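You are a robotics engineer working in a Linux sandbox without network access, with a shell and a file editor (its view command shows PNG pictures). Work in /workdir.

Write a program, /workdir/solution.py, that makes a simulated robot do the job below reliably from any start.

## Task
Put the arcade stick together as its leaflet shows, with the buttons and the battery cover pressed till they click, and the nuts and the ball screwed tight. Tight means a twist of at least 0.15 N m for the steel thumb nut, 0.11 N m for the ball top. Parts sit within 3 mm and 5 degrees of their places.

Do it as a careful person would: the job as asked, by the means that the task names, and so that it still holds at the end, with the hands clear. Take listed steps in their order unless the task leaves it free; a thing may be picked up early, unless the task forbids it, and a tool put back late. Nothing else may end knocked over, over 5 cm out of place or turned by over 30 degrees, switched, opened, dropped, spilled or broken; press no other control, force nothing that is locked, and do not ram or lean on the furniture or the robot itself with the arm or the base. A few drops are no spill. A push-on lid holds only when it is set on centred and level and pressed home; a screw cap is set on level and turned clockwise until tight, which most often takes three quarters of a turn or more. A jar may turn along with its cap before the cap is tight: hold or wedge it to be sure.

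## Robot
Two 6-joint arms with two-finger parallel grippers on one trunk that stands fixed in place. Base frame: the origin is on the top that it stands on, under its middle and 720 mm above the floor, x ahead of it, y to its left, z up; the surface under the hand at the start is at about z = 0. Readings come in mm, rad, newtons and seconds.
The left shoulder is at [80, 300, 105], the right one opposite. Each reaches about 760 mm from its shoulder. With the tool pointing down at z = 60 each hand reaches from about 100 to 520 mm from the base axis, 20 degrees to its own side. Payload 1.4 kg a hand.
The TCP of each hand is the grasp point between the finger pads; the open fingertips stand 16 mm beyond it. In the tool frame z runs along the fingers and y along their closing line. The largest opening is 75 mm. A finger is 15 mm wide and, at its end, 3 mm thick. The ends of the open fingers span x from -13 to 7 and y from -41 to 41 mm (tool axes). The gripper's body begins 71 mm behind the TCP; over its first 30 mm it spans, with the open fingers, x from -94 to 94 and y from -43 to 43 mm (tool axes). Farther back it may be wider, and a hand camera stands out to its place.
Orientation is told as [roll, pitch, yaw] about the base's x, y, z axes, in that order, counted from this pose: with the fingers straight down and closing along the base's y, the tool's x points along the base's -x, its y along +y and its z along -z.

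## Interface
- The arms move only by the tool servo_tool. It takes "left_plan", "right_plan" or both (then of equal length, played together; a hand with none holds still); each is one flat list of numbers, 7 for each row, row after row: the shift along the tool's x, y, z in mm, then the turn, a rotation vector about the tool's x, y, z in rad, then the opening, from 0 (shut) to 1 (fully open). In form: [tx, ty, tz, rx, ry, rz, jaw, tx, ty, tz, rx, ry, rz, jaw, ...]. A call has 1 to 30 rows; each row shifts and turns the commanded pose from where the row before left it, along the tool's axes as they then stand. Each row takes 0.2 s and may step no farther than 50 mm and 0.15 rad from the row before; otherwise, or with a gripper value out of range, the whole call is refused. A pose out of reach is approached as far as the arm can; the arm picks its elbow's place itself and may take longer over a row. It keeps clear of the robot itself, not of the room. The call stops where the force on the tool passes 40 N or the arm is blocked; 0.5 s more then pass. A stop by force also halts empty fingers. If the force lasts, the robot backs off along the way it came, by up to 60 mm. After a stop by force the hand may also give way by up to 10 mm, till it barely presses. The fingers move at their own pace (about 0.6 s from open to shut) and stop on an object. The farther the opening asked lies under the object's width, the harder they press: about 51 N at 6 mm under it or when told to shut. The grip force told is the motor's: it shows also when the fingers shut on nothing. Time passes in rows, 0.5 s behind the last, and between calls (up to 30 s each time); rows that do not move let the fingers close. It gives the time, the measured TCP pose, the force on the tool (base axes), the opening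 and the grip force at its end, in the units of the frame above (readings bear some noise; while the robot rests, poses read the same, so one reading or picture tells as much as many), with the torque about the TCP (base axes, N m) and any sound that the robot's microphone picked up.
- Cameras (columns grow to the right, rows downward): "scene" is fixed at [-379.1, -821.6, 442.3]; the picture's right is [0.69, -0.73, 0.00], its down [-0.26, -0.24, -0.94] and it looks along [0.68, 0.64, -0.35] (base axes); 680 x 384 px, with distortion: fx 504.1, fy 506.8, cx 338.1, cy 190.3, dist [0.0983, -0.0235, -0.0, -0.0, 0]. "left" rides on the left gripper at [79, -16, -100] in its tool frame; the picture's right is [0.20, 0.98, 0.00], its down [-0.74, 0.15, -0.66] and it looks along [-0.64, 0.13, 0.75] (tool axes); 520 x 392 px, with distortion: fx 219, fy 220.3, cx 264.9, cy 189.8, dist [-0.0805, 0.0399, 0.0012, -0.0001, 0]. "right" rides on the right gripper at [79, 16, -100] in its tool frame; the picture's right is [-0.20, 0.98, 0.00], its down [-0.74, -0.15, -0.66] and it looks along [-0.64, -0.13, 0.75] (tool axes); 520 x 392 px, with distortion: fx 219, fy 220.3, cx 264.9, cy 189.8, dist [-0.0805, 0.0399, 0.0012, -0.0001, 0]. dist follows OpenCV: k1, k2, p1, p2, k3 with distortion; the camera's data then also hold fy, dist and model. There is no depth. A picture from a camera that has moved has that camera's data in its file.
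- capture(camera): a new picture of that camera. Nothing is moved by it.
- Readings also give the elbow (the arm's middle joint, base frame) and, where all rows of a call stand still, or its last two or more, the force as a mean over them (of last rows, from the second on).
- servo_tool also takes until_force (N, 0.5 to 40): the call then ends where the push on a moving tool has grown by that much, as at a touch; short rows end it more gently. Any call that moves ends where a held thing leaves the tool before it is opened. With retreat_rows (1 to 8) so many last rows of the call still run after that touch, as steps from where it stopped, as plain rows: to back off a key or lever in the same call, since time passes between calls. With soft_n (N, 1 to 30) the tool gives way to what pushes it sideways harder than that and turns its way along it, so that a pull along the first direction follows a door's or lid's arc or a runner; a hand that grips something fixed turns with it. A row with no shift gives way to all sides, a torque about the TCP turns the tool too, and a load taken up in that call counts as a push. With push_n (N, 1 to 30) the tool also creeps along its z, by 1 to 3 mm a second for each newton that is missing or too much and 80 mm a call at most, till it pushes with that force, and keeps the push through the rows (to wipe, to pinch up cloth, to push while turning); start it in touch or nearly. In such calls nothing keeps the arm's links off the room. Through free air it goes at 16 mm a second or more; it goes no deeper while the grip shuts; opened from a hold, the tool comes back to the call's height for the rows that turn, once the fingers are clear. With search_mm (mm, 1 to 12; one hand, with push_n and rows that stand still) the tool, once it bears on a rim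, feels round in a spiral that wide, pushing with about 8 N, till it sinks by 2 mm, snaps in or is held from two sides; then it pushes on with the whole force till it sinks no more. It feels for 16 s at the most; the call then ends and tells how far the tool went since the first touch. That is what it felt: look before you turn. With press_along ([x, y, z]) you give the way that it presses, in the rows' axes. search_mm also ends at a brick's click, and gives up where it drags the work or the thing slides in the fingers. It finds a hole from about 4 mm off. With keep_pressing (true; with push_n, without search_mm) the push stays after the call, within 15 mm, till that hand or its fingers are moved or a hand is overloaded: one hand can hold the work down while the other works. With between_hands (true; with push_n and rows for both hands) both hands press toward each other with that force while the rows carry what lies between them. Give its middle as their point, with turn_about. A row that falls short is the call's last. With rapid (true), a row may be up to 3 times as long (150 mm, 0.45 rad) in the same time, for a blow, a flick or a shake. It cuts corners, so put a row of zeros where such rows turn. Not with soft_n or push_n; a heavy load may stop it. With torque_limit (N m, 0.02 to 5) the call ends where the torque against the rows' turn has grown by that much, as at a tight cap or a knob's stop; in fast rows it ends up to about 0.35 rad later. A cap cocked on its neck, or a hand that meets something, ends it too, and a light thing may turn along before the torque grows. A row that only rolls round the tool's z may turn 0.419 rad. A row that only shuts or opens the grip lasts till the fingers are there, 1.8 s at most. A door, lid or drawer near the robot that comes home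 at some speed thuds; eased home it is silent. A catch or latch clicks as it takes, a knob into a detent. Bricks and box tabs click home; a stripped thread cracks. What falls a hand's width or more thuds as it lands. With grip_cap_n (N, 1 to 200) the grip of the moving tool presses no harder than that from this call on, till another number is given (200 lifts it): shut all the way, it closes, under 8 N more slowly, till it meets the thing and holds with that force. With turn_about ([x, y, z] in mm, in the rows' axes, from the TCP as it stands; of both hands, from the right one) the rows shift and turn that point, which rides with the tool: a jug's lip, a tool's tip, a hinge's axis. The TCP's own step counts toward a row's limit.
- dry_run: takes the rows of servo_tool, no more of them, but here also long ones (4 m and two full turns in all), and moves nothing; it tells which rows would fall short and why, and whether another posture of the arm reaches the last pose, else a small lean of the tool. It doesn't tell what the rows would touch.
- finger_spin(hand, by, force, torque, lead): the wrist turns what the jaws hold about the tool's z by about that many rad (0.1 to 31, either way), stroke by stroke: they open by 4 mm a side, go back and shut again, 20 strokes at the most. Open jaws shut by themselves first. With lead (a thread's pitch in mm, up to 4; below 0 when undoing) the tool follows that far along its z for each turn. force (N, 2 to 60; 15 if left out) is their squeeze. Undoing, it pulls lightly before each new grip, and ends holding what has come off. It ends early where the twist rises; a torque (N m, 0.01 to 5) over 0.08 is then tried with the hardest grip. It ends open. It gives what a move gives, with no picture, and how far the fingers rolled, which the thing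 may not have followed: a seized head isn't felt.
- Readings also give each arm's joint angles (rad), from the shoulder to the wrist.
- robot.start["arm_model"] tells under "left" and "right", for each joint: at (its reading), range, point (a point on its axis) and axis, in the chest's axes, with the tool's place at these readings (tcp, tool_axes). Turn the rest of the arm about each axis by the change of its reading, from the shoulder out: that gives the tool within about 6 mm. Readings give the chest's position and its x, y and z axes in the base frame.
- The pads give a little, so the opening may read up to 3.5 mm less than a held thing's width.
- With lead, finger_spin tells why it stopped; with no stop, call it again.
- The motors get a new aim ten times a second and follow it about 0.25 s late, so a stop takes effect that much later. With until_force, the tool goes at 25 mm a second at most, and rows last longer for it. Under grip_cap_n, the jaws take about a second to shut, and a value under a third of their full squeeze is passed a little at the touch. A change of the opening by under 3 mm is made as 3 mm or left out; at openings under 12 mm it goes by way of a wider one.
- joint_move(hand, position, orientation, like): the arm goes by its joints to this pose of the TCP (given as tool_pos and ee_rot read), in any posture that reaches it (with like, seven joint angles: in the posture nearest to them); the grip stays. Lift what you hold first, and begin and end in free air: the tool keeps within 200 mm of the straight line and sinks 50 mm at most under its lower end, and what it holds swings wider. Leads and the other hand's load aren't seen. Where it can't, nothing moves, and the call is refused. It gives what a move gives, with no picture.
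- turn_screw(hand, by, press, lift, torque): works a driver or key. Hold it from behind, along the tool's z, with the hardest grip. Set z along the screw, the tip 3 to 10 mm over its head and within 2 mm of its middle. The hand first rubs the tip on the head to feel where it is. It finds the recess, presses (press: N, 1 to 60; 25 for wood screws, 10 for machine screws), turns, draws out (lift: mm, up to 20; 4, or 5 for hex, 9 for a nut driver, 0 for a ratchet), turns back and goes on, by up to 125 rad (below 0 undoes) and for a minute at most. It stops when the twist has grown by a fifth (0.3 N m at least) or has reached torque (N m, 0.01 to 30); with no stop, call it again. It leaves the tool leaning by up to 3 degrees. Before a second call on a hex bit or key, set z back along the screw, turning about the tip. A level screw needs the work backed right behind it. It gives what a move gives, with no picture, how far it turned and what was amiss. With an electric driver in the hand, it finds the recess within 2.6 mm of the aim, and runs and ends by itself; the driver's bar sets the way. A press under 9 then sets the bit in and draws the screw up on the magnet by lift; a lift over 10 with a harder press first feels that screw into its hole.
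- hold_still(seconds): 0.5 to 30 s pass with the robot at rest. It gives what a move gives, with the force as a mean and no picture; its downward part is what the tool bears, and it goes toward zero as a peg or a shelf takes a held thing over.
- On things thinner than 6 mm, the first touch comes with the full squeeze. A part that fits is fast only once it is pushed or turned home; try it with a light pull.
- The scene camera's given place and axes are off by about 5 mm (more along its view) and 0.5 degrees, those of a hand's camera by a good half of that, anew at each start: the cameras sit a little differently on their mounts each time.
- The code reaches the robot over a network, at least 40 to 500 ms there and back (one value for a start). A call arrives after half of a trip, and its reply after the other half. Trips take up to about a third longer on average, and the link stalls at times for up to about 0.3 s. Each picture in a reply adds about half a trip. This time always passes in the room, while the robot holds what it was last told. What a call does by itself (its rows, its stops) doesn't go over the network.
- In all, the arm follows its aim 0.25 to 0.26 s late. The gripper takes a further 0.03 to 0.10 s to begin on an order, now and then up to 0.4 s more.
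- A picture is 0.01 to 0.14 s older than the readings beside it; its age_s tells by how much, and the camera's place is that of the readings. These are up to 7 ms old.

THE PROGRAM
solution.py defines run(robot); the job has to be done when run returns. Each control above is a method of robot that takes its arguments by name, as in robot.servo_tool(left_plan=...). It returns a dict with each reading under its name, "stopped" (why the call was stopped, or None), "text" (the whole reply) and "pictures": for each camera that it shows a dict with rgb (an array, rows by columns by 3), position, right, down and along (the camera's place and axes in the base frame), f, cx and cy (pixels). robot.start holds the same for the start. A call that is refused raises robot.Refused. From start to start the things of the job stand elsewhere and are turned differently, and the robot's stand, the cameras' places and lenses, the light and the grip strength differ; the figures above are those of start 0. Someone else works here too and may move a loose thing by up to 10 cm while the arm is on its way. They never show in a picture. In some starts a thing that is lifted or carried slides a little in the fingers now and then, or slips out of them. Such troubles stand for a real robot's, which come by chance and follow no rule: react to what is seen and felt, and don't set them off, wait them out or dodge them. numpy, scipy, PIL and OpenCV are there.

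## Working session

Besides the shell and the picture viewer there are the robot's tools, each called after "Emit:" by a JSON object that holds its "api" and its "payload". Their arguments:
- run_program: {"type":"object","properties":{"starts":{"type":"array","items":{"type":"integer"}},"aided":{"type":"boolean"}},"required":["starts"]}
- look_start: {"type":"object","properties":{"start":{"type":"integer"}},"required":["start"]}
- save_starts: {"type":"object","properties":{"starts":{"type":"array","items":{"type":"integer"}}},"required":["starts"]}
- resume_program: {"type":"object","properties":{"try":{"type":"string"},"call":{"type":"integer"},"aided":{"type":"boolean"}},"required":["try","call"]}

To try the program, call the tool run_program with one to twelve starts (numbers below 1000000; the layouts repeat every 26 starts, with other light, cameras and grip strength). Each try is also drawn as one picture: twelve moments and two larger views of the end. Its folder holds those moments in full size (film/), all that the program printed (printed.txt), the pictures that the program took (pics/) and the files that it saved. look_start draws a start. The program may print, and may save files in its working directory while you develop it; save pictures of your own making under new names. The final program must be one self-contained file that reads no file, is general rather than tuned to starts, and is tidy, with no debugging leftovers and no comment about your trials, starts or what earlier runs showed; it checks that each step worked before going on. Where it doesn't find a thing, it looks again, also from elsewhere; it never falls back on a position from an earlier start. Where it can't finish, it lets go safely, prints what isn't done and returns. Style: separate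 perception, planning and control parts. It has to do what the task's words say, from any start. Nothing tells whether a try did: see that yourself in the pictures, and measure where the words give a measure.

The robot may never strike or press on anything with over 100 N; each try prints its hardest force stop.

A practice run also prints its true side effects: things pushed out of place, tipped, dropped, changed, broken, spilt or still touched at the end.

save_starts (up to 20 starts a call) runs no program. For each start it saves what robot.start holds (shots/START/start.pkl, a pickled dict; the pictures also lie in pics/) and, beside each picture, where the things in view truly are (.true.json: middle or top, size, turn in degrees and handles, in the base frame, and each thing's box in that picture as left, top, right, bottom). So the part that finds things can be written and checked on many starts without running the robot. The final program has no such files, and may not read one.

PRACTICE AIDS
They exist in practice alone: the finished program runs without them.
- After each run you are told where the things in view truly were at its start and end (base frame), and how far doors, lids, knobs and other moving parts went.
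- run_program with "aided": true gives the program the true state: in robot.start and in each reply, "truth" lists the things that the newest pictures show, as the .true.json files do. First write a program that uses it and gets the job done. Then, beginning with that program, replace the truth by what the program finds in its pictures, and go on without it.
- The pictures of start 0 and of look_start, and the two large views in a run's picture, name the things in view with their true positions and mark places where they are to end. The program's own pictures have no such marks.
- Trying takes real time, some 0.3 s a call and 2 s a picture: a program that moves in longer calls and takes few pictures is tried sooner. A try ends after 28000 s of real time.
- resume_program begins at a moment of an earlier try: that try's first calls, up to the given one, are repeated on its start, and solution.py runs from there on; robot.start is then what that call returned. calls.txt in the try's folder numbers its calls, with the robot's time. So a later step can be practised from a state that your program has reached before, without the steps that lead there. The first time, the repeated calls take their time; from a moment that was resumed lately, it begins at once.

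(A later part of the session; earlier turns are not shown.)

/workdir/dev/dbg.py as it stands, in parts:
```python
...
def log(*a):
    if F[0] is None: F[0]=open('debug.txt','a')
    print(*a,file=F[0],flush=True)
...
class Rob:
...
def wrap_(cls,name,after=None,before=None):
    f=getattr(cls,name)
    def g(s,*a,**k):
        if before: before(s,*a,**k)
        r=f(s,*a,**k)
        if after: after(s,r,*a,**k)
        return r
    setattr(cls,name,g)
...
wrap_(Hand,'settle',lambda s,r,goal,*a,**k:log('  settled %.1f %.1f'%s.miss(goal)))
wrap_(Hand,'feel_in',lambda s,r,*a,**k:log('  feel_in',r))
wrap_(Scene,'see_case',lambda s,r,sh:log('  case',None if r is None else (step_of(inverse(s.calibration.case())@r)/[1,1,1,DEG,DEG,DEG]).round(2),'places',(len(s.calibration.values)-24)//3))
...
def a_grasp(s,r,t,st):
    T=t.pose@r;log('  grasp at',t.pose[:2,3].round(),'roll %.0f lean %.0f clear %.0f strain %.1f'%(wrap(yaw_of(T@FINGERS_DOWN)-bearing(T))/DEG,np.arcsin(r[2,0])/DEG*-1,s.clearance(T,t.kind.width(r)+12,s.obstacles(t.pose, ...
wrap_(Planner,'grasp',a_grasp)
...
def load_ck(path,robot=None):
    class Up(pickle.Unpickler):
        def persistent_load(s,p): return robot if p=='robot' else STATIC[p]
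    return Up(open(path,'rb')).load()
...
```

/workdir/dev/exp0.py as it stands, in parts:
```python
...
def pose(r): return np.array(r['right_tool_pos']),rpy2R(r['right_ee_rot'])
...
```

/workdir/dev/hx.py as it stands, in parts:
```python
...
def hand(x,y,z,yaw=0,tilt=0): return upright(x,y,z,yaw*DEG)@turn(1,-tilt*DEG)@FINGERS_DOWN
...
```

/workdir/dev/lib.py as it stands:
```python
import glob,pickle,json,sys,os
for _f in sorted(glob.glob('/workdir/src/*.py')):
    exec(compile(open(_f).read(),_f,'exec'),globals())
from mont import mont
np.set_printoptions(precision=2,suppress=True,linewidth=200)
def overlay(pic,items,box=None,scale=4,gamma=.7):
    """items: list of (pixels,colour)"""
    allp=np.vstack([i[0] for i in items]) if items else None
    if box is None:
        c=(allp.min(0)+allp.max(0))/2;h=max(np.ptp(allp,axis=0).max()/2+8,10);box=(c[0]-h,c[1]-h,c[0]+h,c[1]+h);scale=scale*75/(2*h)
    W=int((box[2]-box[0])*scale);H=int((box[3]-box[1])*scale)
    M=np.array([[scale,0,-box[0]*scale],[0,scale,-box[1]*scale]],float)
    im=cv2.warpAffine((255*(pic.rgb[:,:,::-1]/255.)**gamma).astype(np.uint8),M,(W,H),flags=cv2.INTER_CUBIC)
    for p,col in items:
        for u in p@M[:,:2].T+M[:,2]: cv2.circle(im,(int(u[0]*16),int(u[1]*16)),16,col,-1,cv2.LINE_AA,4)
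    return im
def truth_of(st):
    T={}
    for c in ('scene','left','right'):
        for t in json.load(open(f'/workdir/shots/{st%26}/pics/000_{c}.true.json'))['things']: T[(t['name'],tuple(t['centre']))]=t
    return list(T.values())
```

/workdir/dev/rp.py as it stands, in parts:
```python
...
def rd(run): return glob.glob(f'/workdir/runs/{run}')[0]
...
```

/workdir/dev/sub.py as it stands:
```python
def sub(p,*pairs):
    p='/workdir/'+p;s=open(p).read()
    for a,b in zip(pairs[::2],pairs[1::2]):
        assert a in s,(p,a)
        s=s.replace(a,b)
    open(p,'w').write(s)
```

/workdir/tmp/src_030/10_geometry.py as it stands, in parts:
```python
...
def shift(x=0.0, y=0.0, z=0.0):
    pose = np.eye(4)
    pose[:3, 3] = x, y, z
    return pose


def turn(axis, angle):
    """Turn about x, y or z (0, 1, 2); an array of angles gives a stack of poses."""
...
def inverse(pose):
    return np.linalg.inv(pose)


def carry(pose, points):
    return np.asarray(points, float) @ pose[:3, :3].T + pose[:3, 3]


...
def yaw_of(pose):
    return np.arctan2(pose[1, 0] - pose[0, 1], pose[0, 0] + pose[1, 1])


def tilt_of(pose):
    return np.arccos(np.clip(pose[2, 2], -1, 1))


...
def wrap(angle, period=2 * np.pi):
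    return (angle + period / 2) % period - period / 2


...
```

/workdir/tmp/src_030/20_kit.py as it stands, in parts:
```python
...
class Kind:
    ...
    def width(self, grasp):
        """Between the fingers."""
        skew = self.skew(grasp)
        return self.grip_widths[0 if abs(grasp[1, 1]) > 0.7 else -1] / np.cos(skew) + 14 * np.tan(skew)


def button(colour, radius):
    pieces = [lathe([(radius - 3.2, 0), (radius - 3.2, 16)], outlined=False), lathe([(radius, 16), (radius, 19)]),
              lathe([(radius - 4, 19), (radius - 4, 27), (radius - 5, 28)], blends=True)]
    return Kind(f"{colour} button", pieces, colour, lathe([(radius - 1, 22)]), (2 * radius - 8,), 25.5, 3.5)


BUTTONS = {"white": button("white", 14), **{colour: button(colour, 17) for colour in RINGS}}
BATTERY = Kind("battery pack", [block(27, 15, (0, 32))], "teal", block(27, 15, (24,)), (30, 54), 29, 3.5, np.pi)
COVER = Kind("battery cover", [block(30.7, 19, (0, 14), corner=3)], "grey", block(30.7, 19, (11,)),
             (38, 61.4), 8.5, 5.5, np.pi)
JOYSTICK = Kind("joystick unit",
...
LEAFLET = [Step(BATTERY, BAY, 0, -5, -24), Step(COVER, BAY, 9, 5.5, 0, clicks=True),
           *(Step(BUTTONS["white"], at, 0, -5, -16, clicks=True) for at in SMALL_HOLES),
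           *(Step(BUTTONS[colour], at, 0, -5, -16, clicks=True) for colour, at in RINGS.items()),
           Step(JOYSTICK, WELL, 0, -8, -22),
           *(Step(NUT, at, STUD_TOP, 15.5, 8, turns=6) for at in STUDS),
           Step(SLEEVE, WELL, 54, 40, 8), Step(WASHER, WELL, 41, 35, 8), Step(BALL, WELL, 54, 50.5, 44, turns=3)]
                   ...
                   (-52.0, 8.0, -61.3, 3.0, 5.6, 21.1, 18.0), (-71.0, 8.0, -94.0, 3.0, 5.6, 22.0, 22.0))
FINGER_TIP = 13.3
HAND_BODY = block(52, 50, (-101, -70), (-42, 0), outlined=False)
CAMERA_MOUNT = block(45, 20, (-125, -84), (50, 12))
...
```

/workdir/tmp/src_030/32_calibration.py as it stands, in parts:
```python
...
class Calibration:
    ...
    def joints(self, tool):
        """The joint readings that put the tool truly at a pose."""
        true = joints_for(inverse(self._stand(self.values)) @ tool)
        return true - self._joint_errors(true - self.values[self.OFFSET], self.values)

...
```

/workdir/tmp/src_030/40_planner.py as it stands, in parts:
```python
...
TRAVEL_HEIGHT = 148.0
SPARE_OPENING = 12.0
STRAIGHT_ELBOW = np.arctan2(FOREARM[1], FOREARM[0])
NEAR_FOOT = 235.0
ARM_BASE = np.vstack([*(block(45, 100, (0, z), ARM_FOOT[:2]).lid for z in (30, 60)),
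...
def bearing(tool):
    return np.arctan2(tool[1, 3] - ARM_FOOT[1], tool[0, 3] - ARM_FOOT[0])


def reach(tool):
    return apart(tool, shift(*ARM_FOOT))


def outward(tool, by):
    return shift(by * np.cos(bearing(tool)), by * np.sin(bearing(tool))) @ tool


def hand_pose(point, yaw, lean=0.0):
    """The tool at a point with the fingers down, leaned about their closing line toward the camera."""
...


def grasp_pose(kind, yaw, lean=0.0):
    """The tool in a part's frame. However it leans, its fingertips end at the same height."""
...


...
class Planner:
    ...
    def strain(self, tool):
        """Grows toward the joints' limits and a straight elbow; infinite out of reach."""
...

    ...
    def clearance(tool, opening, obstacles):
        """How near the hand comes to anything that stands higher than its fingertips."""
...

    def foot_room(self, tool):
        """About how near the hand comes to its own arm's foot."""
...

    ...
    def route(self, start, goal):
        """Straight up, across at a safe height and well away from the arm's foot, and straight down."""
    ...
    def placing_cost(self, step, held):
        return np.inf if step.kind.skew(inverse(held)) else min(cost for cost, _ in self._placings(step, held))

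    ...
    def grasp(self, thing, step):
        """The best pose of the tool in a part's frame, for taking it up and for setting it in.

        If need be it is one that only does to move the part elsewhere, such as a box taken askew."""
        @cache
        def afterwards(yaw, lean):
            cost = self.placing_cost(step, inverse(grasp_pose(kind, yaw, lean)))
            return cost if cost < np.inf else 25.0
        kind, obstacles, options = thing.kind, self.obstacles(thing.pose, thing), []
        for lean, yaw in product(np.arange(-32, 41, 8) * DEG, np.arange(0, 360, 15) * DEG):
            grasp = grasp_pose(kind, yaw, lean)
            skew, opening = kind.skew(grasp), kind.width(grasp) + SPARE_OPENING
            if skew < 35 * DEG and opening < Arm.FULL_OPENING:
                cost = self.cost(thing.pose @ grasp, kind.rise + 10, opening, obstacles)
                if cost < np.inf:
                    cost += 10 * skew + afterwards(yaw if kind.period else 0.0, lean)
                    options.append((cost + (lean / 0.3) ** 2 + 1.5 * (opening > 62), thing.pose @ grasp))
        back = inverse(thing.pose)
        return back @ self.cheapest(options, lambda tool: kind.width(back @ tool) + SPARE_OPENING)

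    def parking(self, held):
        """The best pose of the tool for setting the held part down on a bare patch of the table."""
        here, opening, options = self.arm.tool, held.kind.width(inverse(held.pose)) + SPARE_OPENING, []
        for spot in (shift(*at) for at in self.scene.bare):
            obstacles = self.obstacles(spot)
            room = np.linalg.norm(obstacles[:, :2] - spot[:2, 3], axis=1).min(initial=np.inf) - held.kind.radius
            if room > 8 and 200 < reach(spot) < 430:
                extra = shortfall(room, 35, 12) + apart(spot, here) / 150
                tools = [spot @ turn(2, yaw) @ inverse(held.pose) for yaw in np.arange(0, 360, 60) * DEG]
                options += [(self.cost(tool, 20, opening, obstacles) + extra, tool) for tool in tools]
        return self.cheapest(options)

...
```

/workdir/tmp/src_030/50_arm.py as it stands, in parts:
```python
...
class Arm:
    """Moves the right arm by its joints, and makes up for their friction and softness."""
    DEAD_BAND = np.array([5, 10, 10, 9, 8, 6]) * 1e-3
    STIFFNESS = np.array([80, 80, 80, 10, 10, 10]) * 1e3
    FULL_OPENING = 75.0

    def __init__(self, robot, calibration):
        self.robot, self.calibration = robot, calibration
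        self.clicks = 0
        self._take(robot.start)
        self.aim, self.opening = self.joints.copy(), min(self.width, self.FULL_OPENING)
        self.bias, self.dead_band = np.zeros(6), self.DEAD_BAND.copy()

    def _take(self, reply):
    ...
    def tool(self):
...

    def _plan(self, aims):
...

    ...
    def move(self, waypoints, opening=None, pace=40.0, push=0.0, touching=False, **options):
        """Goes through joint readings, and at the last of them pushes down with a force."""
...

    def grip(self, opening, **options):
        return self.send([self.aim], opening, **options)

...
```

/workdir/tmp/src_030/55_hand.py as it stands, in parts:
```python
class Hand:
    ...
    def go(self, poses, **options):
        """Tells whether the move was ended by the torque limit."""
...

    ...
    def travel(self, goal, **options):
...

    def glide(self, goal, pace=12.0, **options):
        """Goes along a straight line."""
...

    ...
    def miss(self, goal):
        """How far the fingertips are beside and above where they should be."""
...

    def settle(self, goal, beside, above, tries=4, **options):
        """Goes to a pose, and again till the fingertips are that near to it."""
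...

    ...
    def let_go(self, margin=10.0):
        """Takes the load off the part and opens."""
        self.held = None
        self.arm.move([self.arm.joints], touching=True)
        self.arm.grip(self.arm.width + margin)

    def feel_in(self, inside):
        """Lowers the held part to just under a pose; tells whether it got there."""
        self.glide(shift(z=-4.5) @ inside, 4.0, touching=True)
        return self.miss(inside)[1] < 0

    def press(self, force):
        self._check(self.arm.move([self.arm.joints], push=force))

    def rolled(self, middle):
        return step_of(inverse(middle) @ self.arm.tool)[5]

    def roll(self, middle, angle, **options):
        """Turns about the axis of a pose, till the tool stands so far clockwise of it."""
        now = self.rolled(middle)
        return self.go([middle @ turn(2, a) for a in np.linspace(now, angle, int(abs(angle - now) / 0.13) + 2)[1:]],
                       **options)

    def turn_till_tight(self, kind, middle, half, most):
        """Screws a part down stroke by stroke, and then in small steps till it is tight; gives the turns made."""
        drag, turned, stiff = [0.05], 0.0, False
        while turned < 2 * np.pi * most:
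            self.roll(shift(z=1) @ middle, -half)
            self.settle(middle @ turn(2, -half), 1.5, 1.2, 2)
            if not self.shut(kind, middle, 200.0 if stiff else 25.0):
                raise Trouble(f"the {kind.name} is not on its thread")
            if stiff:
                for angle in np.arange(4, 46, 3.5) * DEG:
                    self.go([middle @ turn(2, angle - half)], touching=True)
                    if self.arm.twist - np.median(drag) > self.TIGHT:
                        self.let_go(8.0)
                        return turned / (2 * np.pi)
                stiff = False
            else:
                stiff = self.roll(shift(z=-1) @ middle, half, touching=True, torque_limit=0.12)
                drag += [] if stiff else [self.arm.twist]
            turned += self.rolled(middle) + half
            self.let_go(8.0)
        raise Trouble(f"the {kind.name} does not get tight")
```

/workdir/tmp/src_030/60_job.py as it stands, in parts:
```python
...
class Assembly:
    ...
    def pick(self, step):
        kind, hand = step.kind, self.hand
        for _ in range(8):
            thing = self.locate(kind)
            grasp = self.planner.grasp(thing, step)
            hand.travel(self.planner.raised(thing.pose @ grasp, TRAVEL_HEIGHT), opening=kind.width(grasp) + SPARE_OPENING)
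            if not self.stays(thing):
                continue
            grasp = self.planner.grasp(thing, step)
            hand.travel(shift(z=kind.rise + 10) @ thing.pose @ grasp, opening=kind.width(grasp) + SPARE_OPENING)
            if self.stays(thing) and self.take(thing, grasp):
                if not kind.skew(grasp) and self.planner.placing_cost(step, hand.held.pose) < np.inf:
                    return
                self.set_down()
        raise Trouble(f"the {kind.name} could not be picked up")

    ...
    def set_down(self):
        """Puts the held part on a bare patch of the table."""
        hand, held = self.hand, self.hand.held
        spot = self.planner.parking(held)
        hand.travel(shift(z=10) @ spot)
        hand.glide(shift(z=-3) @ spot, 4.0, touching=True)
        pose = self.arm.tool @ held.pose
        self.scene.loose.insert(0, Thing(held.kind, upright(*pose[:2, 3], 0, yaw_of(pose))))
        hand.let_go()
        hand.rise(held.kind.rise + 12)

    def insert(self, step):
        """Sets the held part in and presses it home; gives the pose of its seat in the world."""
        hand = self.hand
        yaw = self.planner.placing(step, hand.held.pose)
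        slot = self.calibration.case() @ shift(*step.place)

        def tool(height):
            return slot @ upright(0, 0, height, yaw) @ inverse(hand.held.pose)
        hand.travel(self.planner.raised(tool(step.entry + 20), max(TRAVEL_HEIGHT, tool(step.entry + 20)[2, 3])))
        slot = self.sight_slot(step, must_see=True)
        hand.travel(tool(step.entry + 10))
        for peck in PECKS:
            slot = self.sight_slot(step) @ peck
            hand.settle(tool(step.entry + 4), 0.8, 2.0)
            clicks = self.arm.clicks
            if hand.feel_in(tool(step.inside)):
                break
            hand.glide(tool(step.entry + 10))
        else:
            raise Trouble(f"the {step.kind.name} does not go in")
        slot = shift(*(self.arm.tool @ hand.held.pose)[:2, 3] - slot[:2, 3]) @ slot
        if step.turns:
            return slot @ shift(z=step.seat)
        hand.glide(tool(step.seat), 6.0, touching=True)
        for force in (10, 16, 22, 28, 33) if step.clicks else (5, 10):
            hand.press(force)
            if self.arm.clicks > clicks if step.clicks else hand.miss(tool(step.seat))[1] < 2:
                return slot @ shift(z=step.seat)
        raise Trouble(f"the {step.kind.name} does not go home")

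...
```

```bash
cd /workdir; cat > tmp/e1.py <<'E'
import sys;sys.path.insert(0,'dev')
from sub import sub
sub('src/20_kit.py',
'''        return self.grip_widths[0 if abs(grasp[1, 1]) > 0.7 else -1] / np.cos(skew) + 14 * np.tan(skew)
''','''        return self.grip_widths[0 if abs(grasp[1, 1]) > 0.7 else -1] / np.cos(skew) + 14 * np.tan(skew)

    def leeway(self, grasp):
        """How far from its middle a box can be taken, as a shift in its frame."""
        across = int(abs(grasp[1, 1]) > 0.7)
        length, width = self.grip_widths[across], self.grip_widths[1 - across]
        return np.eye(2)[1 - across] * max(0.0, (length - width * np.tan(self.skew(grasp))) / 2 - 6)

    def awkward(self, grasp):
        """Whether a grip is askew, far off the middle, or leans so far that the camera cannot place the part."""
        return (self.skew(grasp) > 0 or np.hypot(*carry(grasp, [0, 0, FINGER_TIP])[:2]) > 8
                or tilt_of(grasp @ FINGERS_DOWN) > 20 * DEG)
''')
sub('src/40_planner.py',
'''        return np.inf if step.kind.skew(inverse(held)) else min''','''        return np.inf if step.kind.awkward(inverse(held)) else min''',
'''        If need be it is one that only does to move the part elsewhere, such as a box taken askew."""
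        @cache
        def afterwards(yaw, lean):
            cost = self.placing_cost(step, inverse(grasp_pose(kind, yaw, lean)))
            return cost if cost < np.inf else 25.0
        kind, obstacles, options = thing.kind, self.obstacles(thing.pose, thing), []
        for lean, yaw in product(np.arange(-32, 41, 8) * DEG, np.arange(0, 360, 15) * DEG):
            grasp = grasp_pose(kind, yaw, lean)
            skew, opening = kind.skew(grasp), kind.width(grasp) + SPARE_OPENING
            if skew < 35 * DEG and opening < Arm.FULL_OPENING:
                cost = self.cost(thing.pose @ grasp, kind.rise + 10, opening, obstacles)
                if cost < np.inf:
                    cost += 10 * skew + afterwards(yaw if kind.period else 0.0, lean)
                    options.append((cost + (lean / 0.3) ** 2 + 1.5 * (opening > 62), thing.pose @ grasp))
''','''        If need be it is an awkward one that only does to move the part elsewhere."""
        @cache
        def afterwards(yaw, lean):
            return min(self.placing_cost(step, inverse(grasp_pose(kind, yaw, lean))), RELOCATION)
        kind, obstacles, options = thing.kind, self.obstacles(thing.pose, thing), []
        ends = (0, -1, 1) if len(kind.grip_widths) > 1 and reach(thing.pose) < NEAR_FOOT else (0,)
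        for lean, yaw, end in product(np.arange(-32, 41, 8) * DEG, np.arange(0, 360, 15) * DEG, ends):
            grasp = grasp_pose(kind, yaw, lean)
            grasp = shift(*end * kind.leeway(grasp)) @ grasp if end else grasp
            skew, opening = kind.skew(grasp), kind.width(grasp) + SPARE_OPENING
            if skew < 35 * DEG and opening < Arm.FULL_OPENING:
                cost = self.cost(thing.pose @ grasp, kind.rise + 10, opening, obstacles)
                if cost < np.inf:
                    cost += 10 * skew + (RELOCATION + 1 if end else afterwards(yaw if kind.period else 0.0, lean))
                    options.append((cost + (lean / 0.3) ** 2 + 1.5 * (opening > 62), thing.pose @ grasp))
''',
'''SPARE_OPENING = 12.0
''','''SPARE_OPENING = 12.0
RELOCATION = 20.0   # the cost of setting a part down elsewhere for a better grip
''')
sub('src/55_hand.py',
'''        self.glide(shift(z=-4.5) @ inside, 4.0, touching=True)
        return self.miss(inside)[1] < 0
''','''        self.glide(shift(z=-4.5) @ inside, 4.0, touching=True)
        if 0 <= self.miss(inside)[1] < 2.5:
            self.press(6)
        return self.miss(inside)[1] < 0

    def comes_off(self):
        """Pulls lightly at the held part; tells whether it rose, or else has caught on a thread."""
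        goal = shift(z=8) @ self.arm.tool
        self.glide(goal, 4.0, touching=True)
        if self.miss(goal)[1] > -6 or self.arm.force[2] > -2.5:
            return True
        self.arm.relax()
        return False
''',
'''        self.arm.move([self.arm.joints], touching=True)
        self.arm.grip(self.arm.width + margin)''','''        self.arm.relax()
        self.arm.grip(self.arm.width + margin)''',
'''        drag, turned, stiff = [0.05], 0.0, False
''','''        drag, turned, stiff = [0.05], 0.0, False
        if abs(self.rolled(middle)) > half:
            self.travel(shift(z=kind.rise + 12) @ middle @ turn(2, -half))
            self.settle(shift(z=kind.rise + 8) @ middle @ turn(2, -half), 1.5, 2.5)
''')
sub('src/50_arm.py',
'''    def grip(self, opening, **options):''','''    def relax(self):
        """Takes the load off whatever the tool bears on."""
        self.move([self.joints], touching=True)

    def grip(self, opening, **options):''')
sub('src/60_job.py',
'''                if not kind.skew(grasp) and self''','''                if not kind.awkward(grasp) and self''',
'''            if hand.feel_in(tool(step.inside)):
''','''            if hand.feel_in(tool(step.inside)) or step.turns and not hand.comes_off():
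''',
'''hand.glide(shift(z=-3) @ spot, 4.0, touching=True)''','''hand.glide(shift(z=-5) @ spot, 4.0, touching=True)''')
sub('dev/dbg.py',"wrap_(Hand,'feel_in',","wrap_(Hand,'comes_off',lambda s,r:log('  comes_off',r))\nwrap_(Hand,'feel_in',",
"t.kind.skew(r)/DEG))","t.kind.skew(r)/DEG),'off',carry(r,[0,0,FINGER_TIP])[:2].round(),'AWKWARD'*bool(t.kind.awkward(r)))")
E
python tmp/e1.py; cat > solution.py <<'E'
import sys
sys.path.insert(0,'/workdir/dev')
import dbg
dbg.LAST[0]=1
def run(robot): dbg.go(robot,'/workdir/runs/030_start2/ck_1.pkl')
E
cat > tmp/v2.py <<'E'
import sys;sys.path.insert(0,'/workdir/dev')
from rp import *
j,_=load_ck(f"{rd('030_start2')}/ck_1.pkl");dbg.A[0]=None
pl=j.planner;O=[]
pl.cheapest=lambda o,*a,**k:(O.extend(o),o[0][1])[1]
t=[t for t in j.scene.loose if t.kind is COVER][0]
t0=time.time();pl.grasp(t,LEAFLET[1]);print(time.time()-t0,len(O))
for c,T in sorted(O,key=lambda o:o[0])[:40]:
    r=inverse(t.pose)@T
    print('%.1f r%.0f b%.0f roll%.0f lean%.0f skew%.0f w%.0f cl%.0f st%.1f foot%.0f'%(c,reach(T),bearing(T)/DEG,wrap(yaw_of(T@FINGERS_DOWN)-bearing(T))/DEG,-np.arcsin(r[2,0])/DEG,t.kind.skew(r)/DEG,t.kind.width(r),min(99,pl.clearance(T,t.kind.width(r)+12,pl.obstacles(t.pose,t))),pl.strain(T),pl.foot_room(T)),carry(r,[0,0,13.3])[:2])
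E
OMP_NUM_THREADS=1 python tmp/v2.py
```

```text
0.4998345375061035 194
8.5 r91 b42 roll-55 lean8 skew0 w61 cl16 st0.0 foot-5 [ 0.   -0.65]
10.1 r92 b42 roll-54 lean-0 skew0 w61 cl7 st0.0 foot2 [0. 0.]
10.6 r92 b42 roll36 lean-0 skew0 w38 cl16 st0.0 foot-15 [0. 0.]
12.7 r90 b43 roll-56 lean16 skew0 w61 cl24 st0.0 foot-13 [ 0.   -1.07]
13.0 r91 b41 roll36 lean8 skew0 w38 cl18 st0.0 foot-19 [0.65 0.  ]
13.6 r93 b42 roll35 lean-8 skew0 w38 cl11 st0.0 foot-19 [-0.65 -0.  ]
13.6 r90 b41 roll36 lean16 skew0 w38 cl16 st0.0 foot-19 [1.07 0.  ]
17.1 r94 b43 roll35 lean-16 skew0 w38 cl6 st0.0 foot-14 [-1.07  0.  ]
22.0 r90 b43 roll124 lean-16 skew0 w61 cl47 st0.0 foot-26 [ 0.   -1.07]
22.4 r92 b42 roll126 lean-0 skew0 w61 cl38 st0.0 foot-30 [0. 0.]
22.4 r92 b41 roll-54 lean-8 skew0 w61 cl-1 st0.0 foot11 [0.   0.65]
23.1 r91 b42 roll125 lean-8 skew0 w61 cl43 st0.0 foot-31 [ 0.   -0.65]
27.1 r85 b49 roll-62 lean-0 skew0 w61 cl16 st0.0 foot-5 [ 0. 13.]
28.1 r98 b37 roll-50 lean16 skew0 w61 cl13 st0.0 foot-6 [  0.   -14.07]
28.6 r84 b50 roll-62 lean8 skew0 w61 cl26 st0.0 foot-8 [ 0.   12.35]
28.8 r109 b48 roll44 lean-8 skew15 w43 cl12 st0.0 foot-6 [18.98 -0.17]
28.9 r92 b42 roll50 lean-8 skew15 w43 cl14 st0.0 foot-9 [-0.63 -0.17]
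29.0 r92 b42 roll51 lean-0 skew15 w43 cl12 st0.0 foot-9 [0. 0.]
29.1 r110 b49 roll44 lean-16 skew15 w43 cl14 st0.0 foot-5 [18.57 -0.28]
29.1 r93 b43 roll49 lean-16 skew15 w43 cl15 st0.0 foot-8 [-1.03 -0.28]
29.1 r108 b48 roll44 lean-0 skew15 w43 cl11 st0.0 foot-6 [19.61  0.  ]
29.4 r94 b44 roll49 lean-24 skew15 w43 cl17 st0.0 foot-6 [-1.25 -0.33]
29.4 r113 b49 roll28 lean-0 skew0 w38 cl13 st0.0 foot-15 [24.7  0. ]
29.5 r73 b30 roll47 lean-0 skew0 w38 cl18 st0.0 foot-15 [-24.7   0. ]
29.6 r85 b48 roll-61 lean-8 skew0 w61 cl7 st0.0 foot-0 [ 0.   13.65]
29.9 r91 b41 roll51 lean8 skew15 w43 cl10 st0.0 foot-9 [0.63 0.17]
30.0 r114 b49 roll28 lean-8 skew0 w38 cl10 st0.0 foot-12 [24.05  0.  ]
30.0 r111 b49 roll43 lean-24 skew15 w43 cl15 st0.0 foot-5 [18.36 -0.33]
30.2 r95 b44 roll48 lean-32 skew15 w43 cl16 st0.0 foot-4 [-1.27 -0.34]
30.3 r107 b47 roll45 lean8 skew15 w43 cl10 st0.0 foot-6 [20.23  0.17]
30.3 r99 b36 roll-49 lean8 skew0 w61 cl6 st0.0 foot2 [  0.   -13.65]
30.5 r76 b33 roll30 lean8 skew15 w43 cl12 st0.0 foot-10 [-18.98  -0.17]
30.6 r112 b50 roll42 lean-32 skew15 w43 cl15 st0.0 foot-2 [18.34 -0.34]
30.8 r110 b48 roll29 lean16 skew0 w38 cl15 st0.0 foot-16 [25.77 -0.  ]
31.0 r74 b31 roll46 lean-8 skew0 w38 cl13 st0.0 foot-17 [-25.35  -0.  ]
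31.0 r112 b49 roll29 lean8 skew0 w38 cl16 st0.0 foot-17 [25.35  0.  ]
31.2 r72 b30 roll48 lean8 skew0 w38 cl20 st0.0 foot-18 [-24.05   0.  ]
31.5 r89 b41 roll21 lean16 skew15 w43 cl15 st0.0 foot-14 [ 1.03 -0.28]
32.0 r77 b33 roll59 lean-0 skew15 w43 cl14 st0.0 foot-14 [-19.61   0.  ]
32.2 r77 b34 roll58 lean-8 skew15 w43 cl15 st0.0 foot-14 [-20.23  -0.17]
```

```bash
cd /workdir; cat > solution.py <<'E'
import sys
sys.path.insert(0,'/workdir/dev')
import dbg
from dbg import *
def run(robot):
    rob=Rob(robot);j,N[0]=load_ck('/workdir/runs/030_start2/ck_1.pkl',rob)
    pl=j.planner;O=[]
    pl.cheapest=lambda o,*a,**k:(O.extend(o),o[0][1])[1]
    t=[t for t in j.scene.loose if t.kind is COVER][0]
    pl.grasp(t,LEAFLET[1]);back=inverse(t.pose)
    def test(T,op):
        poses=pl.route(j.arm.tool,T)+[outward(T,-4)]
        J=[j.calibration.joints(p) for p in poses]
        if min(map(joint_room,J))<=0: return 'reach'
        arm=j.arm
        if abs(op-arm.opening)>3: arm.grip(op)
        aims=[arm.aim]
        for goal in J: aims+=list(np.linspace(aims[-1],goal+arm.bias,int(np.abs(goal-aims[-1]).max()/0.6)+2)[1:])
        x=robot.dry_run(right_plan=arm._plan(aims[1:][-30:]))['text']
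        m=re.search(r'\(row (\d+): (.*?); short by (\S+) mm',x)
        return 'OK' if 'fall short' not in x else '%s/%d %s %s'%(m[1],len(aims)-1,m[2][-30:],m[3]) if m else x[:100]
    def desc(T):
        r=back@T
        return 'r%.0f b%.0f roll%.0f lean%.0f skew%.0f w%.0f cl%.0f foot%.0f'%(reach(T),bearing(T)/DEG,wrap(yaw_of(T@FINGERS_DOWN)-bearing(T))/DEG,-np.arcsin(r[2,0])/DEG,t.kind.skew(r)/DEG,t.kind.width(r),min(99,pl.clearance(T,t.kind.width(r)+12,pl.obstacles(t.pose,t))),pl.foot_room(T))+str(carry(r,[0,0,13.3])[:2].round())
    for c,T in sorted(O,key=lambda o:(round(COVER.width(back@o[1])),o[0])):
        if reach(T)>88: log('G %.1f'%c,desc(T),test(T,COVER.width(back@T)+12))
    for lean in (-24,-12,0,12):
        for roll in range(-100,101,20):
            T=hand_pose((*t.pose[:2,3],13),bearing(t.pose)+roll*DEG,lean*DEG)@shift(z=-13.3)
            log('D',desc(T),test(T,0))
E
```

```text
(no output)
```

Emit:
{"api": "resume_program", "payload": {"try": "030_start2", "call": 67, "aided": true}}

```text
start 2: the program ran to its end; ended at 200 s after 156 calls; force stops 0; side effects: none; picture: runs/031_start2/film.png
truly, at the start (base frame, mm): arcade stick case middle [292.0, -161.0, 32.0], turned -97.0 degrees; joystick unit middle [475.0, -178.0, 38.0], turned -7.0 degrees; shaft sleeve middle [466.0, -29.0, 17.0], turned -113.0 degrees; dust washer middle [263.0, 84.0, 6.0], turned -95.0 degrees; battery pack middle [254.0, -441.0, 17.0], turned -112.0 degrees; white arcade button middle [366.0, -478.0, 14.0], turned -90.0 degrees; white arcade button middle [475.0, -480.0, 14.0], turned -87.0 degrees; red arcade button middle [264.0, -355.0, 14.0], turned -112.0 degrees; yellow arcade button middle [393.0, -408.0, 14.0],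 turned -68.0 degrees; green arcade button middle [374.0, -343.0, 14.0], turned -74.0 degrees; blue arcade button middle [318.0, -416.0, 14.0], turned -82.0 degrees; orange arcade button middle [467.0, -292.0, 14.0], turned -121.0 degrees; purple arcade button middle [454.0, -390.0, 14.0], turned -95.0 degrees; steel thumb nut middle [355.0, 103.0, 5.0], turned -93.0 degrees; steel thumb nut middle [424.0, 61.0, 5.0], turned -65.0 degrees; ball top middle [499.0, 28.0, 16.0], turned -87.0 degrees
truly, at the end (base frame, mm): arcade stick case middle [292.0, -161.0, 32.0], turned -97.0 degrees; joystick unit middle [475.0, -178.0, 38.0], turned -7.0 degrees; shaft sleeve middle [466.0, -29.0, 17.0], turned -113.0 degrees; dust washer middle [263.0, 84.0, 6.0], turned -95.0 degrees; battery pack middle [351.0, -154.0, 39.0], turned 83.0 degrees; white arcade button middle [366.0, -478.0, 14.0], turned -90.0 degrees; white arcade button middle [475.0, -480.0, 14.0], turned -87.0 degrees; yellow arcade button middle [393.0, -408.0, 14.0], turned -68.0 degrees; blue arcade button middle [318.0, -416.0, 14.0], turned -82.0 degrees; orange arcade button middle [467.0, -292.0, 14.0], turned -121.0 degrees; purple arcade button middle [454.0, -390.0, 14.0], turned -95.0 degrees; steel thumb nut middle [355.0, 103.0, 5.0], turned -93.0 degrees; steel thumb nut middle [424.0, 61.0, 5.0], turned -65.0 degrees; ball top middle [499.0, 28.0, 16.0], turned -87.0 degrees; rocker module middle [368.0, 195.0, 19.0], turned -90.0 degrees; red indicator module middle [448.0, 195.0, 19.0], turned -90.0 degrees
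```

```bash
cd /workdir; grep -E '^G' runs/031_start2/debug.txt | grep OK; echo; grep -E '^G' runs/031_start2/debug.txt | grep -v OK | awk '{print $NF, $0}' | sort -n | head -25 | cut -c1-150; echo; grep -E '^D' runs/031_start2/debug.txt | cut -c1-150
```

```text
G 41.4 r100 b36 roll-48 lean-0 skew0 w61 cl-1 foot14[  0. -13.] OK

reach G 37.1 r91 b41 roll-144 lean-8 skew0 w38 cl16 foot-49[1. 0.] reach
reach G 39.9 r108 b48 roll-136 lean-0 skew15 w43 cl9 foot-23[20.  0.] reach
reach G 54.1 r89 b41 roll-159 lean-16 skew15 w43 cl16 foot-42[ 1. -0.] reach
reach G 55.4 r108 b48 roll-150 lean-32 skew0 w38 cl13 foot-45[26.  0.] reach
reach G 56.6 r110 b48 roll-151 lean-16 skew0 w38 cl16 foot-49[26. -0.] reach
reach G 57.6 r109 b48 roll-151 lean-24 skew0 w38 cl15 foot-49[26.  0.] reach
3.0 G 30.6 r112 b50 roll42 lean-32 skew15 w43 cl15 foot-2[18. -0.] 12/12 rm would meet the robot's body 3.0
4.0 G 28.8 r109 b48 roll44 lean-8 skew15 w43 cl12 foot-6[19. -0.] 9/11 rm would meet the robot's body 4.0
4.0 G 29.1 r110 b49 roll44 lean-16 skew15 w43 cl14 foot-5[19. -0.] 9/11 rm would meet the robot's body 4.0
4.0 G 30.3 r107 b47 roll45 lean8 skew15 w43 cl10 foot-6[20.  0.] 9/11 rm would meet the robot's body 4.0
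4.0 G 52.1 r103 b47 roll15 lean32 skew15 w43 cl19 foot-40[21. -0.] 7/12 rm would meet the robot's body 4.0
4.0 G 58.3 r101 b43 roll64 lean32 skew30 w52 cl-1 foot-15[15.  1.] 6/12 rm would meet the robot's body 4.0
5.0 G 28.9 r92 b42 roll50 lean-8 skew15 w43 cl14 foot-9[-1. -0.] 8/11 rm would meet the robot's body 5.0
5.0 G 34.0 r104 b47 roll61 lean-8 skew30 w52 cl10 foot-6[13. -0.] 8/11 rm would meet the robot's body 5.0
5.0 G 36.3 r103 b46 roll61 lean-0 skew30 w52 cl7 foot-6[14.  0.] 8/11 rm would meet the robot's body 5.0
5.0 G 51.1 r109 b48 roll14 lean-8 skew15 w43 cl-0 foot-19[19.  0.] 9/12 rm would meet the robot's body 5.0
6.0 G 29.1 r108 b48 roll44 lean-0 skew15 w43 cl11 foot-6[20.  0.] 9/11 rm would meet the robot's body 6.0
6.0 G 29.1 r93 b43 roll49 lean-16 skew15 w43 cl15 foot-8[-1. -0.] 8/11 rm would meet the robot's body 6.0
6.0 G 33.5 r109 b48 roll29 lean24 skew0 w38 cl13 foot-19[26.  0.] 8/12 rm would meet the robot's body 6.0
6.0 G 33.6 r115 b50 roll28 lean-16 skew0 w38 cl4 foot-4[24.  0.] 9/11 rm would meet the robot's body 6.0
6.0 G 34.0 r104 b47 roll60 lean-16 skew30 w52 cl12 foot-6[13. -1.] 9/12 rm would meet the robot's body 6.0
7.0 G 29.4 r94 b44 roll49 lean-24 skew15 w43 cl17 foot-6[-1. -0.] 8/11 rm would meet the robot's body 7.0
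7.0 G 33.7 r93 b44 roll63 lean-24 skew30 w52 cl16 foot-6[-1. -1.] 8/11 rm would meet the robot's body 7.0
7.0 G 42.6 r89 b40 roll53 lean24 skew15 w43 cl8 foot-27[1. 0.] 8/12 rm would meet the robot's body 7.0
7.0 G 42.7 r108 b48 roll30 lean32 skew0 w38 cl12 foot-31[26.  0.] 8/12 rm would meet the robot's body 7.0

D r91 b38 roll-97 lean-24 skew44 w67 cl-5 foot-2[0. 0.] 12/14 rm would meet the robot's body 25.0
D r93 b38 roll-77 lean-24 skew26 w75 cl-4 foot5[0. 0.] OK
D r95 b39 roll-57 lean-24 skew0 w61 cl-5 foot11[0. 0.] OK
D r96 b40 roll-38 lean-24 skew14 w67 cl-5 foot10[0. 0.] OK
D r97 b41 roll-19 lean-24 skew34 w84 cl-5 foot3[0. 0.] OK
D r97 b42 roll0 lean-24 skew36 w57 cl-4 foot-1[ 0. -0.] 11/12 rm would meet the robot's body 23.0
D r97 b43 roll19 lean-24 skew16 w43 cl-4 foot-5[0. 0.] 10/12 rm would meet the robot's body 5.0
D r96 b44 roll38 lean-24 skew0 w38 cl5 foot-7[0. 0.] 9/11 rm would meet the robot's body 5.0
D r95 b45 roll57 lean-24 skew24 w48 cl18 foot-6[0. 0.] 10/11 rm would meet the robot's body 5.0
D r93 b45 roll77 lean-24 skew44 w67 cl17 foot-6[0. 0.] 12/12 rm would meet the robot's body 5.0
D r91 b45 roll97 lean-24 skew26 w75 cl24 foot-7[ 0. -0.] 10/12 rm would meet the robot's body 15.0
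D r91 b40 roll-98 lean-12 skew44 w67 cl-2 foot-6[0. 0.] 12/14 rm would meet the robot's body 17.0
D r92 b40 roll-78 lean-12 skew26 w75 cl-2 foot1[0. 0.] 13/14 rm would meet the robot's body 24.0
D r93 b40 roll-59 lean-12 skew0 w61 cl-0 foot9[0. 0.] OK
D r94 b41 roll-39 lean-12 skew14 w67 cl0 foot3[0. 0.] OK
D r94 b41 roll-19 lean-12 skew34 w84 cl-3 foot-11[0. 0.] 11/12 rm would meet the robot's body 17.0
D r94 b42 roll0 lean-12 skew36 w57 cl-3 foot-17[0. 0.] 9/12 rm would meet the robot's body 7.0
D r94 b42 roll19 lean-12 skew16 w43 cl3 foot-14[0. 0.] 9/12 rm would meet the robot's body 4.0
D r94 b43 roll39 lean-12 skew0 w38 cl17 foot-17[ 0. -0.] 9/11 rm would meet the robot's body 22.0
D r93 b43 roll59 lean-12 skew24 w48 cl15 foot-5[0. 0.] OK
D r92 b43 roll78 lean-12 skew44 w67 cl13 foot-5[0. 0.] 11/11 rm would meet the robot's body 3.0
D r91 b43 roll98 lean-12 skew26 w75 cl21 foot-7[0. 0.] 10/11 rm would meet the robot's body 23.0
D r92 b42 roll-100 lean-0 skew44 w67 cl1 foot-11[0. 0.] 12/14 rm would meet the robot's body 13.0
D r92 b42 roll-80 lean-0 skew26 w75 cl4 foot-4[0. 0.] 12/14 rm would meet the robot's body 13.0
D r92 b42 roll-60 lean-0 skew0 w61 cl11 foot3[0. 0.] 12/13 rm would meet the robot's body 14.0
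D r92 b42 roll-40 lean-0 skew14 w67 cl13 foot3[0. 0.] OK
D r92 b42 roll-20 lean-0 skew34 w84 cl3 foot-19[0. 0.] 10/12 rm would meet the robot's body 9.0
D r92 b42 roll0 lean-0 skew36 w57 cl4 foot-17[0. 0.] 9/12 rm would meet the robot's body 29.0
D r92 b42 roll20 lean-0 skew16 w43 cl10 foot-14[0. 0.] 8/11 rm would meet the robot's body 22.0
D r92 b42 roll40 lean-0 skew0 w38 cl20 foot-19[0. 0.] 9/11 rm would meet the robot's body 31.0
D r92 b42 roll60 lean-0 skew24 w48 cl13 foot-5[0. 0.] 10/11 rm would meet the robot's body 12.0
D r92 b42 roll80 lean-0 skew44 w67 cl10 foot-5[0. 0.] 11/12 rm would meet the robot's body 15.0
D r92 b42 roll100 lean-0 skew26 w75 cl16 foot-11[0. 0.] 10/12 rm would meet the robot's body 8.0
D r92 b43 roll-102 lean12 skew44 w67 cl7 foot-16[0. 0.] 13/15 rm would meet the robot's body 4.0
D r91 b43 roll-82 lean12 skew26 w75 cl11 foot-11[0. 0.] 12/14 rm would meet the robot's body 16.0
D r90 b43 roll-62 lean12 skew0 w61 cl21 foot-8[0. 0.] 12/14 rm would meet the robot's body 15.0
D r90 b43 roll-41 lean12 skew14 w67 cl24 foot-5[ 0. -0.] 12/13 rm would meet the robot's body 21.0
D r89 b42 roll-21 lean12 skew34 w84 cl10 foot-17[0. 0.] 11/13 rm would meet the robot's body 16.0
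D r89 b42 roll0 lean12 skew36 w57 cl11 foot-14[ 0. -0.] 8/12 rm would meet the robot's body 13.0
D r89 b41 roll21 lean12 skew16 w43 cl17 foot-14[0. 0.] 8/11 rm would meet the robot's body 32.0
D r90 b41 roll41 lean12 skew0 w38 cl18 foot-18[0. 0.] 9/11 rm would meet the robot's body 28.0
D r90 b40 roll62 lean12 skew24 w48 cl11 foot-10[ 0. -0.] 10/12 rm would meet the robot's body 17.0
D r91 b40 roll82 lean12 skew44 w67 cl7 foot-11[0. 0.] 10/12 rm would meet the robot's body 5.0
D r92 b40 roll102 lean12 skew26 w75 cl11 foot-16[0. 0.] 10/12 rm would meet the robot's body 5.0
```

```bash
cd /workdir; cat > tmp/e2.py <<'E'
import sys;sys.path.insert(0,'dev')
from sub import sub
sub('src/20_kit.py',
'''    def leeway(self''','''    def opening(self, grasp):
        """That the fingers come down with."""
        return min(self.width(grasp) + 12, FULL_OPENING)

    def leeway(self''',
'''FINGER_TIP = 13.3
''','''FINGER_TIP, FULL_OPENING = 13.3, 75.0
''')
sub('src/40_planner.py',
'''SPARE_OPENING = 12.0
''','',
'''kind.skew(grasp), kind.width(grasp) + SPARE_OPENING
            if skew < 35 * DEG and opening < Arm.FULL_OPENING:''','''kind.skew(grasp), kind.opening(grasp)
            if skew < 35 * DEG and opening > kind.width(grasp) + 7:''',
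'kind.width(back @ tool) + SPARE_OPENING','kind.opening(back @ tool)',
'held.kind.width(inverse(held.pose)) + SPARE_OPENING','held.kind.opening(inverse(held.pose))')
sub('src/50_arm.py','    FULL_OPENING = 75.0\n','','self.FULL_OPENING','FULL_OPENING')
sub('src/60_job.py','kind.width(grasp) + SPARE_OPENING','kind.opening(grasp)')
E
python tmp/e2.py; grep -n SPARE src/*.py; cat > solution.py <<'E'
import sys
sys.path.insert(0,'/workdir/dev')
import dbg
dbg.LAST[0]=1
def run(robot): dbg.go(robot)
E
OMP_NUM_THREADS=1 python tmp/v2.py | head -3
```

```text
0.661644458770752 263
8.5 r91 b42 roll-55 lean8 skew0 w61 cl16 st0.0 foot-5 [ 0.   -0.65]
10.1 r92 b42 roll-54 lean-0 skew0 w61 cl7 st0.0 foot2 [0. 0.]
```

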